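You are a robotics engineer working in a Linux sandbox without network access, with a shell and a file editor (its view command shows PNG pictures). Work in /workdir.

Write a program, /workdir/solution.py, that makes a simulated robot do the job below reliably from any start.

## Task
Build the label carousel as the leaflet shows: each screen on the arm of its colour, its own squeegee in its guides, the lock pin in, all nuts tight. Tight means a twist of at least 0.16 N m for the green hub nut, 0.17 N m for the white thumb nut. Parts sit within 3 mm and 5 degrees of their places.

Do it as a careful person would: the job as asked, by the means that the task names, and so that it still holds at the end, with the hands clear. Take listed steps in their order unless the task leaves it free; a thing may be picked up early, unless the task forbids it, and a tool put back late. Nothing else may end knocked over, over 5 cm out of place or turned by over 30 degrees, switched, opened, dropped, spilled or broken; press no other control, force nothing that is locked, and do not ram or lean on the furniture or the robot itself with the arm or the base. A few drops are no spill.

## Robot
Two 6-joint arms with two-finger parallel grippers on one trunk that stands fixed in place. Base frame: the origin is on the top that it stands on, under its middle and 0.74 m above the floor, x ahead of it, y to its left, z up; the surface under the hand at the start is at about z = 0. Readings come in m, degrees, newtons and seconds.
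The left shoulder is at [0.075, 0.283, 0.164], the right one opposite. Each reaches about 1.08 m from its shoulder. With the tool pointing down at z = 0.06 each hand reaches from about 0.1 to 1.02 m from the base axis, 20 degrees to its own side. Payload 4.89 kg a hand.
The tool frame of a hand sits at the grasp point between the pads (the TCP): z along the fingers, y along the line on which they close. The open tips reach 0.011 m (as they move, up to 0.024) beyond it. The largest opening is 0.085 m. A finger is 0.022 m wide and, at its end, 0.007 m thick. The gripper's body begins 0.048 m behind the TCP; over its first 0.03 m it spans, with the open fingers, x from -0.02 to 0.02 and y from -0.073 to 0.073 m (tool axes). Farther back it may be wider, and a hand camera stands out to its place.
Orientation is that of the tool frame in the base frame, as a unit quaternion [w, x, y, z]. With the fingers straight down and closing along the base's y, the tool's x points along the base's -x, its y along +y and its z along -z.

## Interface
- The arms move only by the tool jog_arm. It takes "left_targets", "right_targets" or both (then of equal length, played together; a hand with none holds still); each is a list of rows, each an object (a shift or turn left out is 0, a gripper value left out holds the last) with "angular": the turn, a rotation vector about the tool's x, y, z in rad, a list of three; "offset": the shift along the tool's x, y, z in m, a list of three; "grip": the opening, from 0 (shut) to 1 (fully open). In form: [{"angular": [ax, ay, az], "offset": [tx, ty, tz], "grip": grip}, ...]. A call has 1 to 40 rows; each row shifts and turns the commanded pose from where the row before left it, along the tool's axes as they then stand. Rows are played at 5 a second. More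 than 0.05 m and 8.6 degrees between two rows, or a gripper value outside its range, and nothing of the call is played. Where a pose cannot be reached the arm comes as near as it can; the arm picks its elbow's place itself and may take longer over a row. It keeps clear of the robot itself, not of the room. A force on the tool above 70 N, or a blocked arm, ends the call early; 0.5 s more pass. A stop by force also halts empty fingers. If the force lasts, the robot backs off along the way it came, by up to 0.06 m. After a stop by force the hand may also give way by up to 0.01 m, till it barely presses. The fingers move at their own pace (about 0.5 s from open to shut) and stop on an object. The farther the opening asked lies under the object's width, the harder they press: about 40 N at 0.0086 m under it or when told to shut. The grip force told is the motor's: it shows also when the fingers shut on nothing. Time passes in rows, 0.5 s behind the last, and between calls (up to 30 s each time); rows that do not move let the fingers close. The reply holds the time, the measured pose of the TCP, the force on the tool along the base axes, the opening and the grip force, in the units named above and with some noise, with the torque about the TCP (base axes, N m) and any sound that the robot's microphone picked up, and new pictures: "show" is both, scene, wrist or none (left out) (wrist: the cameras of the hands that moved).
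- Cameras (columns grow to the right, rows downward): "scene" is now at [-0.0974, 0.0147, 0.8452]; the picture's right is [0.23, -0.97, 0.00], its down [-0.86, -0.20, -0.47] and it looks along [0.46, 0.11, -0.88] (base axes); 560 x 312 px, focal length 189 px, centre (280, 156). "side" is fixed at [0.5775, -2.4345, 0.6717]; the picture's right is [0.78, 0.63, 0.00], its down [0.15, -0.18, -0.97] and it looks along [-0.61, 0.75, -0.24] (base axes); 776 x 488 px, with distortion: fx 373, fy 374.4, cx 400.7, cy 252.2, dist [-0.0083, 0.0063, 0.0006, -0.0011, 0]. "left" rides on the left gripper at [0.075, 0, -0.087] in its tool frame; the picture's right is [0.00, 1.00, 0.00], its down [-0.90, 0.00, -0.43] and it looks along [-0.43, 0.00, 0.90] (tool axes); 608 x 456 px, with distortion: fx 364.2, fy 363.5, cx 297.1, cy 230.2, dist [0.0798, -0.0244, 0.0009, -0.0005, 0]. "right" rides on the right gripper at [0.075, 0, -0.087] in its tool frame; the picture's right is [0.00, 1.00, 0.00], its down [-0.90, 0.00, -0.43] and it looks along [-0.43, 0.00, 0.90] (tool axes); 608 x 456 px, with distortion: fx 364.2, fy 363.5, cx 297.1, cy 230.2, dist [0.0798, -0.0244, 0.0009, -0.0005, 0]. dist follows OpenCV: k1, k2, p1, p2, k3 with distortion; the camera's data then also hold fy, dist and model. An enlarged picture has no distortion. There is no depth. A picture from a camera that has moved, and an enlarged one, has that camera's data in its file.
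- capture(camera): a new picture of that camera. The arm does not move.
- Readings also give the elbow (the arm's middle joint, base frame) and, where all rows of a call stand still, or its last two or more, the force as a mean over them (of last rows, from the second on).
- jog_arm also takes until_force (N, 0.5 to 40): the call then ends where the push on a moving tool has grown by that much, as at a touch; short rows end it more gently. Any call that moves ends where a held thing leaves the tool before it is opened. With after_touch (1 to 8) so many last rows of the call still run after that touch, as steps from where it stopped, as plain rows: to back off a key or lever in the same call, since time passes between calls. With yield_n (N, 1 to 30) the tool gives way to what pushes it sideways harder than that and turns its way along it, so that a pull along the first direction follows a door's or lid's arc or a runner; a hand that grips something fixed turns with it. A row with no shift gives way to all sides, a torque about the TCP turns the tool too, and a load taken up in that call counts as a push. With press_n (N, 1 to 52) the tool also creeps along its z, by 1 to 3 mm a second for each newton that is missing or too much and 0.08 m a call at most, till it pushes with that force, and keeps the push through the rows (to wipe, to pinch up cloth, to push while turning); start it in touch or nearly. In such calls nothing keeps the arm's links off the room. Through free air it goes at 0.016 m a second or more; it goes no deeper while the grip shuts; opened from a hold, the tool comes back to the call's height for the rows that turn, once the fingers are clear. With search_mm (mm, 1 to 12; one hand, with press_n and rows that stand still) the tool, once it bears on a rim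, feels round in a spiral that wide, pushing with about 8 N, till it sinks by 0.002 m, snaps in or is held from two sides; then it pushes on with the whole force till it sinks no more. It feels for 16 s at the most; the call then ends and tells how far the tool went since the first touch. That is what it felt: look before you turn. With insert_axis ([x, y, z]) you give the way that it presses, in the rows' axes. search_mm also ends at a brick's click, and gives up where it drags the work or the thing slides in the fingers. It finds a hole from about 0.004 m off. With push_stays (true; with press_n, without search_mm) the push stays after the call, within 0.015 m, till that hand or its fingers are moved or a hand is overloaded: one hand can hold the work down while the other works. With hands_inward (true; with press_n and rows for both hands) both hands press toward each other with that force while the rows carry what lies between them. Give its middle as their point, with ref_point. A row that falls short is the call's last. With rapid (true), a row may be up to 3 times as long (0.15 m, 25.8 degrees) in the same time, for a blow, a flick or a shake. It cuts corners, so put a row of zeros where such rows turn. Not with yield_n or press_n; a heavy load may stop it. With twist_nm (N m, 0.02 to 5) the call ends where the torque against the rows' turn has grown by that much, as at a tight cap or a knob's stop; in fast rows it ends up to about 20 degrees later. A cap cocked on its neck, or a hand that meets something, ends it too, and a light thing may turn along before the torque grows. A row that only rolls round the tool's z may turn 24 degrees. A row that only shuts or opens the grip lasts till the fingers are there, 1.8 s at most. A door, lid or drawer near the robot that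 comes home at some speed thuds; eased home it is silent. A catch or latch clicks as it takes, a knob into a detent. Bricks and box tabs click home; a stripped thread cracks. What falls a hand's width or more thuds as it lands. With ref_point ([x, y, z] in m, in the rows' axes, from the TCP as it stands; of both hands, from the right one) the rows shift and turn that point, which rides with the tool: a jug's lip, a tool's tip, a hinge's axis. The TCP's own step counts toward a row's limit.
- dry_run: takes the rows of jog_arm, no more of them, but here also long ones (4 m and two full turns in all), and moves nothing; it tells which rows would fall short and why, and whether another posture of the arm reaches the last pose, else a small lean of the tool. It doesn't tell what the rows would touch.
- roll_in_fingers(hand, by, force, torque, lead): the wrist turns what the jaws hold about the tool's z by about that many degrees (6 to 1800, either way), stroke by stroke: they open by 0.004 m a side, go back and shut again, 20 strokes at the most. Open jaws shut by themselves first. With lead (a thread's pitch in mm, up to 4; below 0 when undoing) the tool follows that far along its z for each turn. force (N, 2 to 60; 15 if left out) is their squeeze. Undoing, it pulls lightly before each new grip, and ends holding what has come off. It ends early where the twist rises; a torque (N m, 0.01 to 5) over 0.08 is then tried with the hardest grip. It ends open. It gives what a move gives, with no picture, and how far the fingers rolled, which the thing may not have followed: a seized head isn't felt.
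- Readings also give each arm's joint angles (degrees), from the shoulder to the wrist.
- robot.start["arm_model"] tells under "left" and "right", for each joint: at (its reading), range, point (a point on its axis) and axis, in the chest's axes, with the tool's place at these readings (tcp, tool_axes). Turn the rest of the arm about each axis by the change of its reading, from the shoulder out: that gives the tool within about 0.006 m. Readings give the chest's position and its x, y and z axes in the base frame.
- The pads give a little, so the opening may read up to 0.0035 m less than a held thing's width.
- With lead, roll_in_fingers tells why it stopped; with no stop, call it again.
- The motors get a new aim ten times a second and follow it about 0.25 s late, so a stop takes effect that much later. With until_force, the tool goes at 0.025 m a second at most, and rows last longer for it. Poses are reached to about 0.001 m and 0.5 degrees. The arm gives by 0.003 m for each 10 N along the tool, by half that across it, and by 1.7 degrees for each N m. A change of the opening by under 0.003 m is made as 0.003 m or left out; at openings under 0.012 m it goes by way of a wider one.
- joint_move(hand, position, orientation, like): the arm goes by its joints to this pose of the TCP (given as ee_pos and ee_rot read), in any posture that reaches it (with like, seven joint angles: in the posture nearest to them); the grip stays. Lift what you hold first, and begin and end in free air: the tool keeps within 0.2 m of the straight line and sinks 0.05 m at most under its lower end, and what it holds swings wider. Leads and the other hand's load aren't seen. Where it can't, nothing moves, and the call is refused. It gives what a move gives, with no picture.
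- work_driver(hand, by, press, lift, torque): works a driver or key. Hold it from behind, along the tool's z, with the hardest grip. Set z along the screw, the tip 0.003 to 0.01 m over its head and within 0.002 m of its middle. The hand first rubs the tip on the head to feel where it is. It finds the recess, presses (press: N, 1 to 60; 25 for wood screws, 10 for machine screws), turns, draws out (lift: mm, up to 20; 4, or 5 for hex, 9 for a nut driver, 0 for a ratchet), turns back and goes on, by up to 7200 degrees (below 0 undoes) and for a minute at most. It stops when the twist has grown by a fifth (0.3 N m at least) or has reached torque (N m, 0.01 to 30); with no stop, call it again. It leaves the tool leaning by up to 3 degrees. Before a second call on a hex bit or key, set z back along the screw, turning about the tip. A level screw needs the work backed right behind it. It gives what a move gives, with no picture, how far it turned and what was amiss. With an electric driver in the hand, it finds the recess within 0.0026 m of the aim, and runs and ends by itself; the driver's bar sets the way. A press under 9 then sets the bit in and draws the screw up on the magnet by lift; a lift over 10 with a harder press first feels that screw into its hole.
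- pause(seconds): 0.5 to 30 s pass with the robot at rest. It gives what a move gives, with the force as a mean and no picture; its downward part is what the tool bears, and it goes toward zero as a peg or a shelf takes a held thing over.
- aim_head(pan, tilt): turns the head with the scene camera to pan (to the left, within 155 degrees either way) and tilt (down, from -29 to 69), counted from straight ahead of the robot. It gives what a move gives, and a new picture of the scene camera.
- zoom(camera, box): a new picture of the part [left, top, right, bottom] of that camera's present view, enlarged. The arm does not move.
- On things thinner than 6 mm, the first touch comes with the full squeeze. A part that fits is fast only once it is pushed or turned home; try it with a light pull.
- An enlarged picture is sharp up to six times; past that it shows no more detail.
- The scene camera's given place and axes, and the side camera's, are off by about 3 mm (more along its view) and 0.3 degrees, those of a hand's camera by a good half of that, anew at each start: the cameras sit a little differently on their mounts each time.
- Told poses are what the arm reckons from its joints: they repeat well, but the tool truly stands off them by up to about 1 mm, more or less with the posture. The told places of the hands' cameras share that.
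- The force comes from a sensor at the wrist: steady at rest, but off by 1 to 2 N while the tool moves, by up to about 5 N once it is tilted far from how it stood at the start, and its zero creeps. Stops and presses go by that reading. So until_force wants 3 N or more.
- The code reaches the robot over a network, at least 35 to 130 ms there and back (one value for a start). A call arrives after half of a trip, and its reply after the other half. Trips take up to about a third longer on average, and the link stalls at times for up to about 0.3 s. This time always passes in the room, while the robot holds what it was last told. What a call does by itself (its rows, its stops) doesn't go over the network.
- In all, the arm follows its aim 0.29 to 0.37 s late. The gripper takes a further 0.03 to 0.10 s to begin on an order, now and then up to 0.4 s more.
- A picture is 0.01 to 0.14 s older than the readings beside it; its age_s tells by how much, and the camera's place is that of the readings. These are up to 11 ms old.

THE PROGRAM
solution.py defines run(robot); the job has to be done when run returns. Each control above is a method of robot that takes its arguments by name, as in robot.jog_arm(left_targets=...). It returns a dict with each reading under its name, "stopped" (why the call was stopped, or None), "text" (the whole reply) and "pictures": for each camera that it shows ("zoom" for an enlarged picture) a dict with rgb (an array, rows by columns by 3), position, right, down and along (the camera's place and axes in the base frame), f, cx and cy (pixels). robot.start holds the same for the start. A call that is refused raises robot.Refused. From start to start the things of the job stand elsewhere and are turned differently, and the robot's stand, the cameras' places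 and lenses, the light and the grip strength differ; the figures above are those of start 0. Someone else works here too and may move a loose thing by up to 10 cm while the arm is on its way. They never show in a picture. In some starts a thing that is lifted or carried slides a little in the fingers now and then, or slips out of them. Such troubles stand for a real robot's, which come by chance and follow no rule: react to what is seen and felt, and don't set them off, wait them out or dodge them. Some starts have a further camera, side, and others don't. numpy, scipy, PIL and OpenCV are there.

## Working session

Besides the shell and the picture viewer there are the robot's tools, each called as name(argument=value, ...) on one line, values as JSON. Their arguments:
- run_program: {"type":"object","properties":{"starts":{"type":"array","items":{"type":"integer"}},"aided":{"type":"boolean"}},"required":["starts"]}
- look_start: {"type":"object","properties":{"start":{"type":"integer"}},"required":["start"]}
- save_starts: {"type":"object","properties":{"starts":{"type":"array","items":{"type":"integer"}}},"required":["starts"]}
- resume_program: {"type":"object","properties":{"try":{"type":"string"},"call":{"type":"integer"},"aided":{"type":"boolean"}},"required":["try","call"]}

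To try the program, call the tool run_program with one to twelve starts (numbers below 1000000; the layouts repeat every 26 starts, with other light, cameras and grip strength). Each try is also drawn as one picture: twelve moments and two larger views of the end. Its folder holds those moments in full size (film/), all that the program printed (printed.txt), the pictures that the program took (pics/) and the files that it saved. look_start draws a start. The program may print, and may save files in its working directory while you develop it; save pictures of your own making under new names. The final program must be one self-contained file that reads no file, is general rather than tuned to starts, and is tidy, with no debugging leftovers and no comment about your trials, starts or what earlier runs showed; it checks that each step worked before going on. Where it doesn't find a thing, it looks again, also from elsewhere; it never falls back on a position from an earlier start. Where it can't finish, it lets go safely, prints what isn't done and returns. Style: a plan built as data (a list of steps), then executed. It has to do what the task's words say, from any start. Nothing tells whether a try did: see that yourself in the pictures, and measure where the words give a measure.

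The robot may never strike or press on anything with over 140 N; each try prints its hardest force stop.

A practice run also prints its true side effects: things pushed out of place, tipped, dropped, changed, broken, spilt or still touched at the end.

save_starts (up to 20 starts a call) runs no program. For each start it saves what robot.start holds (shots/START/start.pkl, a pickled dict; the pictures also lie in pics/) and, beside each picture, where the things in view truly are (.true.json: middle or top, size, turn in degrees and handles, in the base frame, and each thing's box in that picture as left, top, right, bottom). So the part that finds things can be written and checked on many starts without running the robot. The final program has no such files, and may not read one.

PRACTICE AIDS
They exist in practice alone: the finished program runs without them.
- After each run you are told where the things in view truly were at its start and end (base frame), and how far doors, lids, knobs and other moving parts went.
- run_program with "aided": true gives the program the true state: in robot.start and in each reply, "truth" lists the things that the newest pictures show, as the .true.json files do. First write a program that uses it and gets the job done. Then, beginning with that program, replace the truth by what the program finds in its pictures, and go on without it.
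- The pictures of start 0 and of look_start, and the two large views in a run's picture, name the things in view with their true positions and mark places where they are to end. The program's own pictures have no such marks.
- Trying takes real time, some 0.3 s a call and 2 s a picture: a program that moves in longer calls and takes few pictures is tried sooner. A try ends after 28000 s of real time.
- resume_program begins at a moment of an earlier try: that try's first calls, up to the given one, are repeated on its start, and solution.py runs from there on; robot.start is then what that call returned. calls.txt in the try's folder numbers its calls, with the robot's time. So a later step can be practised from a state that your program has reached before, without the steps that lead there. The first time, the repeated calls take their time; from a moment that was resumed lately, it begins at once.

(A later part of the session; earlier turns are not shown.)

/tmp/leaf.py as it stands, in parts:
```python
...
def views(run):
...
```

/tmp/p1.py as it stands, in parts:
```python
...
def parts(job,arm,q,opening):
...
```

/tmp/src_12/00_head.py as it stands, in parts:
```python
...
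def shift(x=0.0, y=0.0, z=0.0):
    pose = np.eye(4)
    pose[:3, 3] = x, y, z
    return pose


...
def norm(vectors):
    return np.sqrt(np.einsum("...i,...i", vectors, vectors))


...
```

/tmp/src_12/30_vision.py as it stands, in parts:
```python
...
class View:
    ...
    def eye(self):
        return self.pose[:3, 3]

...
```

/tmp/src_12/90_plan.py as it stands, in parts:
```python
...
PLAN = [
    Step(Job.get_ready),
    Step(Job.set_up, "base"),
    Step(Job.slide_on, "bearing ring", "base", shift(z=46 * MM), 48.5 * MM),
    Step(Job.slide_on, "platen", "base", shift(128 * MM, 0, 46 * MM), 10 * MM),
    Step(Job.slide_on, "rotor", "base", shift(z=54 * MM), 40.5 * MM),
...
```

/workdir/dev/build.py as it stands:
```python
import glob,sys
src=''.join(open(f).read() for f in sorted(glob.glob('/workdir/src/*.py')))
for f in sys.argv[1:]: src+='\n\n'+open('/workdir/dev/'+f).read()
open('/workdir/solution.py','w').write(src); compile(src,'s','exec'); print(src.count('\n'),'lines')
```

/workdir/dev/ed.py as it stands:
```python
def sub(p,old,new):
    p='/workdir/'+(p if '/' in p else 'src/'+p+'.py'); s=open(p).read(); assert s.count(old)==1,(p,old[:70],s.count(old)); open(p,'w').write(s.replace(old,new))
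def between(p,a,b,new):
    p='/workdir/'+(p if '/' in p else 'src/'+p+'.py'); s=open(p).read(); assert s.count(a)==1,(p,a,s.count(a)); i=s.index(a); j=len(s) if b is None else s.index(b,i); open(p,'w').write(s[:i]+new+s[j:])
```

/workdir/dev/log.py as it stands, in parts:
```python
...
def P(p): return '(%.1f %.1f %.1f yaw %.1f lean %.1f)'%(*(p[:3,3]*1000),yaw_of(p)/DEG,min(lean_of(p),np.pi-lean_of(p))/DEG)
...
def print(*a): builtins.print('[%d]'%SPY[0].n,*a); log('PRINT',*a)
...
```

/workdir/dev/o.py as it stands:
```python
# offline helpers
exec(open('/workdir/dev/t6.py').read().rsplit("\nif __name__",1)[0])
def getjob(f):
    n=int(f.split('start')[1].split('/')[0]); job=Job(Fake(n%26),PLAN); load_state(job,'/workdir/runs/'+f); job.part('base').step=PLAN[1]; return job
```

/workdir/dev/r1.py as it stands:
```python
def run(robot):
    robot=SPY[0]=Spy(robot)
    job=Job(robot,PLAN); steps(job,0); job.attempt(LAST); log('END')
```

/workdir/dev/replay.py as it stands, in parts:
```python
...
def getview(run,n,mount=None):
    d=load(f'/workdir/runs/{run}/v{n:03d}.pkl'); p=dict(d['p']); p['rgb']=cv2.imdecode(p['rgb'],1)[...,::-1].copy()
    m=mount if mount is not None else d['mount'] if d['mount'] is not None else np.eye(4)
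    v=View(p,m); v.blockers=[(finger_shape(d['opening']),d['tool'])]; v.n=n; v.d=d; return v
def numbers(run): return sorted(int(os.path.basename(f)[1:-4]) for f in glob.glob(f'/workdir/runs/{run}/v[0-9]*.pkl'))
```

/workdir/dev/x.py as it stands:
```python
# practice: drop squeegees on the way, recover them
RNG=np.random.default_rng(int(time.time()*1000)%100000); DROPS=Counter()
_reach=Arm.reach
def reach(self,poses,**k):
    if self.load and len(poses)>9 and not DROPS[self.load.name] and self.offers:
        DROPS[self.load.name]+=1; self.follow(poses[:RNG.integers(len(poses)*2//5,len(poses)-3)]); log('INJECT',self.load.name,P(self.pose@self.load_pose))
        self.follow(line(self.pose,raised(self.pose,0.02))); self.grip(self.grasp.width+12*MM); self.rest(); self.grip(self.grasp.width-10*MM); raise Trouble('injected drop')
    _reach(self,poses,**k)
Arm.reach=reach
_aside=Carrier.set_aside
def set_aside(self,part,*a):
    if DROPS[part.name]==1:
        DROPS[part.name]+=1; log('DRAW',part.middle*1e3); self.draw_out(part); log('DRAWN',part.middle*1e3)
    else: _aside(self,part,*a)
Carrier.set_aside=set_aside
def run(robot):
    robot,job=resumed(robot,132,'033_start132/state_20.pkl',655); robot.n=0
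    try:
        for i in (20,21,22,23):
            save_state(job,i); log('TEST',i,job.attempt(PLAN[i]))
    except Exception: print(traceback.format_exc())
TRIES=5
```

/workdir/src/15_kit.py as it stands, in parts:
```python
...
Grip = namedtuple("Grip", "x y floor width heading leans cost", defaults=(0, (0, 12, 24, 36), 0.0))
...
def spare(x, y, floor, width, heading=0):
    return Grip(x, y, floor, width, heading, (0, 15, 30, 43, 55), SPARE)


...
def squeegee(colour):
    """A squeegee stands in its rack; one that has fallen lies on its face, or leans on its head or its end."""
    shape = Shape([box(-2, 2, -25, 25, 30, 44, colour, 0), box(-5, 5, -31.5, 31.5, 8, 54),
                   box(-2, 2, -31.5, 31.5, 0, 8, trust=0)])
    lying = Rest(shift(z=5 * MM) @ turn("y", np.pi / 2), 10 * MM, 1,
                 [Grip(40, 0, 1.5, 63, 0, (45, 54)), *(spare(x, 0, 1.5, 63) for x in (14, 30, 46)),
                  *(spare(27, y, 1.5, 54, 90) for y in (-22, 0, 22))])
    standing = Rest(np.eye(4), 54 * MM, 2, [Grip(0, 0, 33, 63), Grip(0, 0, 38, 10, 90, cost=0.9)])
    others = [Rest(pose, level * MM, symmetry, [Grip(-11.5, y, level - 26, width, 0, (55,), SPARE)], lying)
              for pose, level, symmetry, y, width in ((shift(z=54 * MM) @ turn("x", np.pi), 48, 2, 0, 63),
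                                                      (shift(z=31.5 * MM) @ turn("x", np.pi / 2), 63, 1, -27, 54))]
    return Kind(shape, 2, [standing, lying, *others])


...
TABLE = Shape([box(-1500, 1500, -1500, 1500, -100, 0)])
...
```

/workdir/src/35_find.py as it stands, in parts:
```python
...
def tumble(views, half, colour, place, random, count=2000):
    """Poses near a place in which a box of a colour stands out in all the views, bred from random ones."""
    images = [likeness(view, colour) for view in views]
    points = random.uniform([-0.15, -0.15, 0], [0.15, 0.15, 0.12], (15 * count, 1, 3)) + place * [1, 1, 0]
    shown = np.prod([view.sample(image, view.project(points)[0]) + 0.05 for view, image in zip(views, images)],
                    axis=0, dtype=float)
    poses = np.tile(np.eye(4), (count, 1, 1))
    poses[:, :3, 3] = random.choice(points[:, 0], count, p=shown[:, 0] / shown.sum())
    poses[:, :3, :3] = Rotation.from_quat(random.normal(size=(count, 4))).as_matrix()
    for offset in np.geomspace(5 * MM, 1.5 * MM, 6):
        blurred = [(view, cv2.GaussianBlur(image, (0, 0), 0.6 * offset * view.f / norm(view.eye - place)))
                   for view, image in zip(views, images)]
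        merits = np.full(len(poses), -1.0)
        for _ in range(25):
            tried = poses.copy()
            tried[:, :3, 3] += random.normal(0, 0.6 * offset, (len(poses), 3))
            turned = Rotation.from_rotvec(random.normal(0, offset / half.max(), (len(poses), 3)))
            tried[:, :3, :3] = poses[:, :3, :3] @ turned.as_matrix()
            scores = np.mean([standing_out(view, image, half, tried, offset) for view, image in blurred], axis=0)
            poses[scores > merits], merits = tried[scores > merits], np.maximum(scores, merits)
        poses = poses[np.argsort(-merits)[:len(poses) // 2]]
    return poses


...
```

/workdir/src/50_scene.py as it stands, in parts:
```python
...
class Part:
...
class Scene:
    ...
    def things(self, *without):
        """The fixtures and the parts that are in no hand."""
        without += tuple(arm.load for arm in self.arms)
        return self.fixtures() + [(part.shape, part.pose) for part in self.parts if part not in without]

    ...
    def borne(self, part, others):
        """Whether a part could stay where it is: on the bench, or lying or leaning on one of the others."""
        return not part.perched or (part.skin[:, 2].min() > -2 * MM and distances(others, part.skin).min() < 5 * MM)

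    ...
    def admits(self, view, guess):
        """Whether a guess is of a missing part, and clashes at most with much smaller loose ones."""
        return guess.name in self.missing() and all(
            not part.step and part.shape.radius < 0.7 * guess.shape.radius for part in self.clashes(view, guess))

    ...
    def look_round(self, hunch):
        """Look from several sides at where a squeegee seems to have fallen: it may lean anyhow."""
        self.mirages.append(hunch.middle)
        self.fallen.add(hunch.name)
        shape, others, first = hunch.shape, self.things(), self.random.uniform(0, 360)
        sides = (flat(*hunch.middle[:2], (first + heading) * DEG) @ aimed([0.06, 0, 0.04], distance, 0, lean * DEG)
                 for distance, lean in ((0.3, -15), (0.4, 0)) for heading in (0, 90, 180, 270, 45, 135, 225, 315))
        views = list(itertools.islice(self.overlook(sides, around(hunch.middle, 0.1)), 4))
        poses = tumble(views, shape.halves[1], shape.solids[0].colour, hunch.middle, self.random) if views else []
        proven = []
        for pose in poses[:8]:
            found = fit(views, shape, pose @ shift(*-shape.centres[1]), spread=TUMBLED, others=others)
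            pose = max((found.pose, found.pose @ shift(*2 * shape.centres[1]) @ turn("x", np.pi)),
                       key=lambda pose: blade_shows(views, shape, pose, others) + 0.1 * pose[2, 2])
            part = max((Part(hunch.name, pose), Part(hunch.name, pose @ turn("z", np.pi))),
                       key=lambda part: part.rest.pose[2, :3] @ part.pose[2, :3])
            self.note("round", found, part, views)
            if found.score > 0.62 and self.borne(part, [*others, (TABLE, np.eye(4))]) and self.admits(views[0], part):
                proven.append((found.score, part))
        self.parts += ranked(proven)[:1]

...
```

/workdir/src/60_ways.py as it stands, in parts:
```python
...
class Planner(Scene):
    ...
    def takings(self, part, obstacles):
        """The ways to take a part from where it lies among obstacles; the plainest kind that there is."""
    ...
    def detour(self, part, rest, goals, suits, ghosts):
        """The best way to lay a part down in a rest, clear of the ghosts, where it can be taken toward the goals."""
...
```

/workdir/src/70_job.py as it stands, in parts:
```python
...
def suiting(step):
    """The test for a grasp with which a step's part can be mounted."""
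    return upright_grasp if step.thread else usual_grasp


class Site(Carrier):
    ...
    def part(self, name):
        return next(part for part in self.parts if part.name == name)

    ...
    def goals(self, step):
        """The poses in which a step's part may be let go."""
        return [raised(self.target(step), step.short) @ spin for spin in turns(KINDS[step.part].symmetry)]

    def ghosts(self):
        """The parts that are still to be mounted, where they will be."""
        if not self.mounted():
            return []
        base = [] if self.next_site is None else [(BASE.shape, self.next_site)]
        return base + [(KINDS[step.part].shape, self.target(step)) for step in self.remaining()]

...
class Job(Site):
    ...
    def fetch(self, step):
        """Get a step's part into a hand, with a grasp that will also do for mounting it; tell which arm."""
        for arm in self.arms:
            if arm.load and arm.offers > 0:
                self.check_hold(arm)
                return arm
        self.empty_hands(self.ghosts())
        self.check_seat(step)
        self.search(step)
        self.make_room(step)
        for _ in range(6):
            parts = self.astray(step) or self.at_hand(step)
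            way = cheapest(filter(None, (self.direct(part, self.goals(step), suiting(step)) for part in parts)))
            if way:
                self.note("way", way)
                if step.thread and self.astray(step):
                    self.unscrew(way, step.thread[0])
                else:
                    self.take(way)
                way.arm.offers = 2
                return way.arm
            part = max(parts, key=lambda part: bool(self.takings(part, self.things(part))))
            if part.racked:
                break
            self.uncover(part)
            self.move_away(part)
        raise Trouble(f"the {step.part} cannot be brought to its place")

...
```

```bash
cd /workdir; grep -v "dry_run" runs/042_start132/log.txt | awk '!/round/ || c++%8==0' | cut -c1-170 | grep "INJECT\|round\|WAY\|TEST\|DRAW\|press" | head -36; cat > /tmp/g.py <<'E'
exec(open("/workdir/dev/o.py").read())
run='042_start132'
ns=[n for n in numbers(run) if 18<n<=31]+[n for n in numbers(run) if n>192][:4]; print(ns)
ims=[cv2.resize(getview(run,n).rgb[...,::-1],(400,300)) for n in ns[:8]]
cv2.imwrite('/tmp/m.png',np.vstack([np.hstack(ims[i:i+4]) for i in (0,4)]))
E
python /tmp/g.py
```

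```text
[0 t0 c0] WAY yellow squeegee left cost 1.07 pick (520.7 181.0 60.0 yaw 180.0 lean 36.0) place (218.5 454.5 119.0 yaw -178.1 lean 36.0)
[14 t1292 c1] INJECT yellow squeegee (440.3 341.6 117.4 yaw 0.8 lean 1.5)
[31 t1320 c4]   round yellow squeegee score 0.96 share 0.79 [436.81 414.44  26.64] [ 0. -0.  1.] borne True [21, 24, 27, 31]
[31 t1320 c6] TEST 20 False
[31 t1320 c6] WAY red squeegee left cost 0.09 pick (448.8 181.1 57.0 yaw 180.0 lean 0.0) place (377.1 299.7 116.0 yaw -89.4 lean 0.0)
[45 t1348 c6] INJECT red squeegee (367.9 298.3 123.5 yaw 55.8 lean 0.6)
[68 t1385 c12]   round red squeegee score 0.73 share 0.54 [370.04 176.92   4.93] [-1.   -0.01 -0.02] borne True [58, 62, 65, 68]
[68 t1385 c15] DRAW [370.05 176.89   4.87]
[68 t1385 c16] WAY red squeegee left cost 1.05 pick (379.6 174.0 34.1 yaw 165.0 lean 0.0) place (362.1 204.3 34.1 yaw 165.0 lean 0.0)
[78 t1407 c16] DRAWN [352.78 207.5    4.93]
[78 t1407 c18] WAY red squeegee right cost 2.91 pick (359.5 228.5 21.4 yaw -107.3 lean 0.5) place (249.8 163.1 21.5 yaw -90.0 lean 0.0)
[101 t1445 c18] WAY red squeegee right cost 1.73 pick (268.1 141.7 22.0 yaw -179.9 lean 45.0) place (377.3 282.7 109.9 yaw -89.4 lean 45.0)
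[121 t1474 c19] TEST 21 True
[121 t1474 c19] WAY blue squeegee left cost 0.20 pick (550.8 181.0 57.0 yaw 180.0 lean 0.0) place (534.7 464.4 116.0 yaw -178.5 lean 0.0)
[136 t1502 c20] INJECT blue squeegee (561.5 359.4 94.6 yaw 0.5 lean 0.5)
[153 t1530 c23]   round blue squeegee score 0.93 share 0.93 [562.   350.    26.59] [-0. -0.  1.] borne True [143, 146, 149, 153]
[153 t1530 c25] WAY blue squeegee left cost 0.20 pick (560.9 350.0 52.6 yaw -177.6 lean 12.1) place (533.6 464.3 117.9 yaw -178.5 lean 12.0)
[175 t1564 c26] TEST 22 True
[175 t1564 c26] WAY black squeegee left cost 0.01 pick (482.8 181.0 57.0 yaw 180.0 lean 0.0) place (370.6 619.5 116.0 yaw -88.7 lean 0.0)
[188 t1582 c27] INJECT black squeegee (470.0 480.1 97.5 yaw 55.0 lean 0.4)
[204 t1607 c30]   round black squeegee score 0.61 share 0.30 [373.95 579.73  79.93] [-1.   -0.04 -0.04] borne True [195, 198, 201, 204]
[236 t1747 c141]   round black squeegee score 0.33 share 0.31 [637.63 361.23  11.6 ] [-0.48  0.81  0.33] borne False [227, 230, 233, 236]
[249 t1775 c146]   round black squeegee score 0.69 share 0.11 [372.08 609.78  56.7 ] [-1.    0.06  0.03] borne True [239, 243, 246, 249]
[285 t1990 c331]   round black squeegee score 0.41 share 0.11 [451.02 -48.61  15.91] [ 0.3  -0.02  0.95] borne False [275, 278, 282, 285]
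[297 t2018 c336]   round black squeegee score 0.41 share 0.08 [486.11  94.2  139.51] [-0.32  0.87  0.38] borne False [288, 291, 294, 297]
[332 t2185 c477]   round black squeegee score 0.37 share 0.27 [370.53 605.33  67.95] [-0.94  0.28  0.21] borne True [323, 326, 329, 332]
[345 t2217 c482]   round black squeegee score 0.26 share 0.15 [318.22 415.44  42.06] [-0.66  0.18  0.73] borne True [335, 338, 341, 345]
[379 t2421 c658]   round black squeegee score 0.27 share 0.20 [437.14 -39.29  29.93] [0.29 0.02 0.96] borne True [370, 373, 376, 379]
[392 t2451 c662]   round black squeegee score 0.24 share 0.02 [423.16 -54.46  13.39] [-0.3   0.25  0.92] borne False [382, 386, 389, 392]
[428 t2615 c794]   round black squeegee score 0.37 share 0.18 [433.02  12.04  70.7 ] [ 0.51 -0.06  0.86] borne False [419, 422, 425, 428]
[440 t2644 c798]   round black squeegee score 0.36 share 0.20 [358.41 514.89 100.68] [-0.02  0.92  0.4 ] borne True [431, 434, 437, 440]
[471 t2786 c913]   round black squeegee score 0.49 share 0.41 [379.16 586.18  70.26] [-1.    0.05 -0.05] borne True [461, 464, 467, 471]
[484 t2822 c918]   round black squeegee score 0.35 share 0.22 [372.05 604.36  68.25] [-0.91  0.31  0.29] borne True [475, 478, 481, 484]
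[21, 24, 27, 31, 195, 198, 201, 204]
```

View /tmp/m.png

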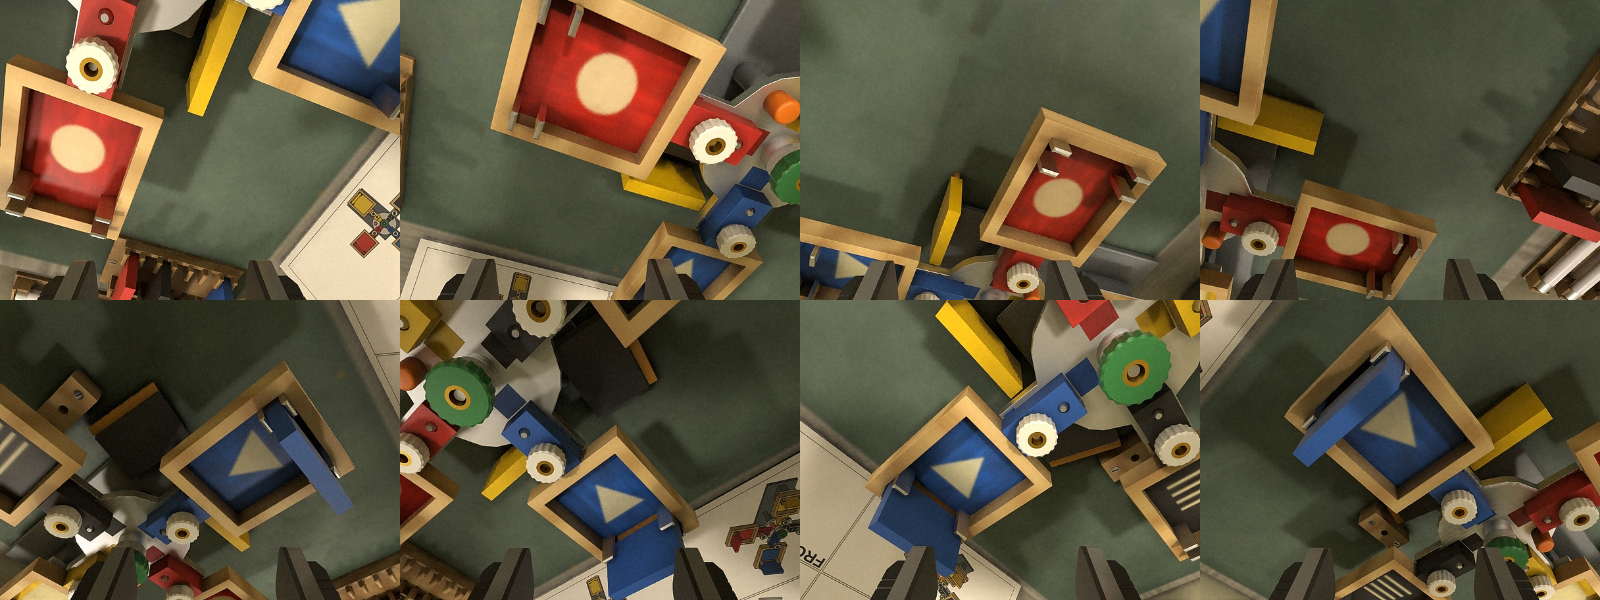

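```bash
cd /workdir && python - <<'E'
exec(open('/workdir/dev/ed.py').read())
sub('35_find','''        poses = poses[np.argsort(-merits)[:len(poses) // 2]]
''','''        betters = ((norm(poses[:, None, :3, 3] - poses[:, :3, 3]) < 0.03) & (merits > merits[:, None])).sum(1)
        poses = poses[np.argsort(-merits / (1 + betters) ** 0.3)[:len(poses) // 2]]  # no one place takes them all
''')
sub('50_scene','''            if found.score > 0.62 and self.borne(part, [*others, (TABLE, np.eye(4))]) and self.admits(views[0], part):
''','''            borne = self.borne(part, [*others, (TABLE, np.eye(4))])
            if found.score > 0.62 and found.share > 0.33 and borne and self.admits(views[0], part):
''')
sub('50_scene','for pose in poses[:8]:','for pose in poses[:12]:')
sub('15_kit','''[Grip(0, 0, 33, 63), Grip(0, 0, 38, 10, 90, cost=0.9)])''','''[Grip(0, 0, 33, 63), Grip(0, 0, 38, 10, 90, cost=0.9),
                                            *(spare(0, y, 36, 10, 90) for y in (-28, -16, 16, 28))])''')
sub('70_job','''            if part.racked:
                break
''','')
E
python dev/build.py log.py x.py; cat > /tmp/g.py <<'E'
exec(open("/workdir/dev/o.py").read())
for run,c,ns,at in (('042_start132','black',(195,198,201,204),(0.47,0.48)),('042_start132','red',(58,62,65,68),(0.368,0.298)),('041_start132','black',(199,202,205,209),(0.48,0.18)),('040_start132','yellow',(19,22,25,28),(0.388,0.393))):
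    job=getjob('033_start132/state_20.pkl'); vs=[getview(run,n) for n in ns]
    job.parts.remove(job.part(c+' squeegee')); job.overlook=lambda *a: iter(vs); out=[]
    job.note=lambda w,f,part,v: out.append((round(float(f.score),2),round(float(f.share),2),(part.middle*1e3).round().tolist()))
    t=time.time(); job.look_round(Part(c+' squeegee',shift(*at,0))); p=job.parts[-1]; print('%.1f'%(time.time()-t),p.name,p.middle*1e3,p.pose[2,:3],sorted(out)[::-1][:5])
E
python /tmp/g.py
```

```text
2644 lines
5.3 bearing ring [374.21 461.45  50.  ] [ 0. -0.  1.] [(0.56, 0.25, [370.0, 570.0, 79.0]), (0.42, 0.03, [345.0, 601.0, 52.0]), (0.41, 0.2, [383.0, 494.0, 77.0]), (0.37, 0.13, [347.0, 523.0, 93.0]), (0.35, 0.22, [379.0, 486.0, 66.0])]
5.9 red squeegee [370.05 176.86   4.83] [-1.   -0.   -0.01] [(0.89, 0.6, [370.0, 177.0, 5.0]), (0.89, 0.6, [370.0, 177.0, 5.0]), (0.88, 0.6, [370.0, 177.0, 5.0]), (0.88, 0.6, [370.0, 177.0, 5.0]), (0.88, 0.6, [370.0, 177.0, 5.0])]
6.2 black squeegee [482.7  180.9   37.76] [-0.    0.17  0.99] [(0.9, 0.77, [483.0, 181.0, 38.0]), (0.9, 0.77, [483.0, 181.0, 38.0]), (0.9, 0.77, [483.0, 181.0, 38.0]), (0.9, 0.77, [483.0, 181.0, 38.0]), (0.9, 0.77, [483.0, 181.0, 38.0])]
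5.5 yellow squeegee [559.28 389.88   5.1 ] [-1.    0.   -0.01] [(0.93, 0.55, [559.0, 390.0, 5.0]), (0.64, 0.38, [557.0, 390.0, 9.0]), (0.44, 0.09, [273.0, 471.0, 71.0]), (0.41, 0.28, [551.0, 392.0, 7.0]), (0.39, 0.16, [332.0, 461.0, 50.0])]
```

```bash
cd /workdir && cp -r src /tmp/src_13 && python dev/build.py log.py r1.py && python dev/lint.py; cat > /tmp/g.py <<'E'
exec(open("/workdir/dev/o.py").read())
job=getjob('042_start132/state_21.pkl'); p=job.part('yellow squeegee'); st=PLAN[20]
print(p.middle, len(job.takings(p,job.things(p))))
w=job.detour(p,p.rest,job.goals(st),suiting(st),job.ghosts()); print(w and (w.cost,P(w.start@w.grasp.tool),P(w.goal@w.grasp.tool)))
E
python /tmp/g.py
```

```text
2625 lines
undefined set()
unknown attrs {('self', 'name')}
unused {'run', '_'}
long []
[0.44 0.41 0.03] 0
None
```

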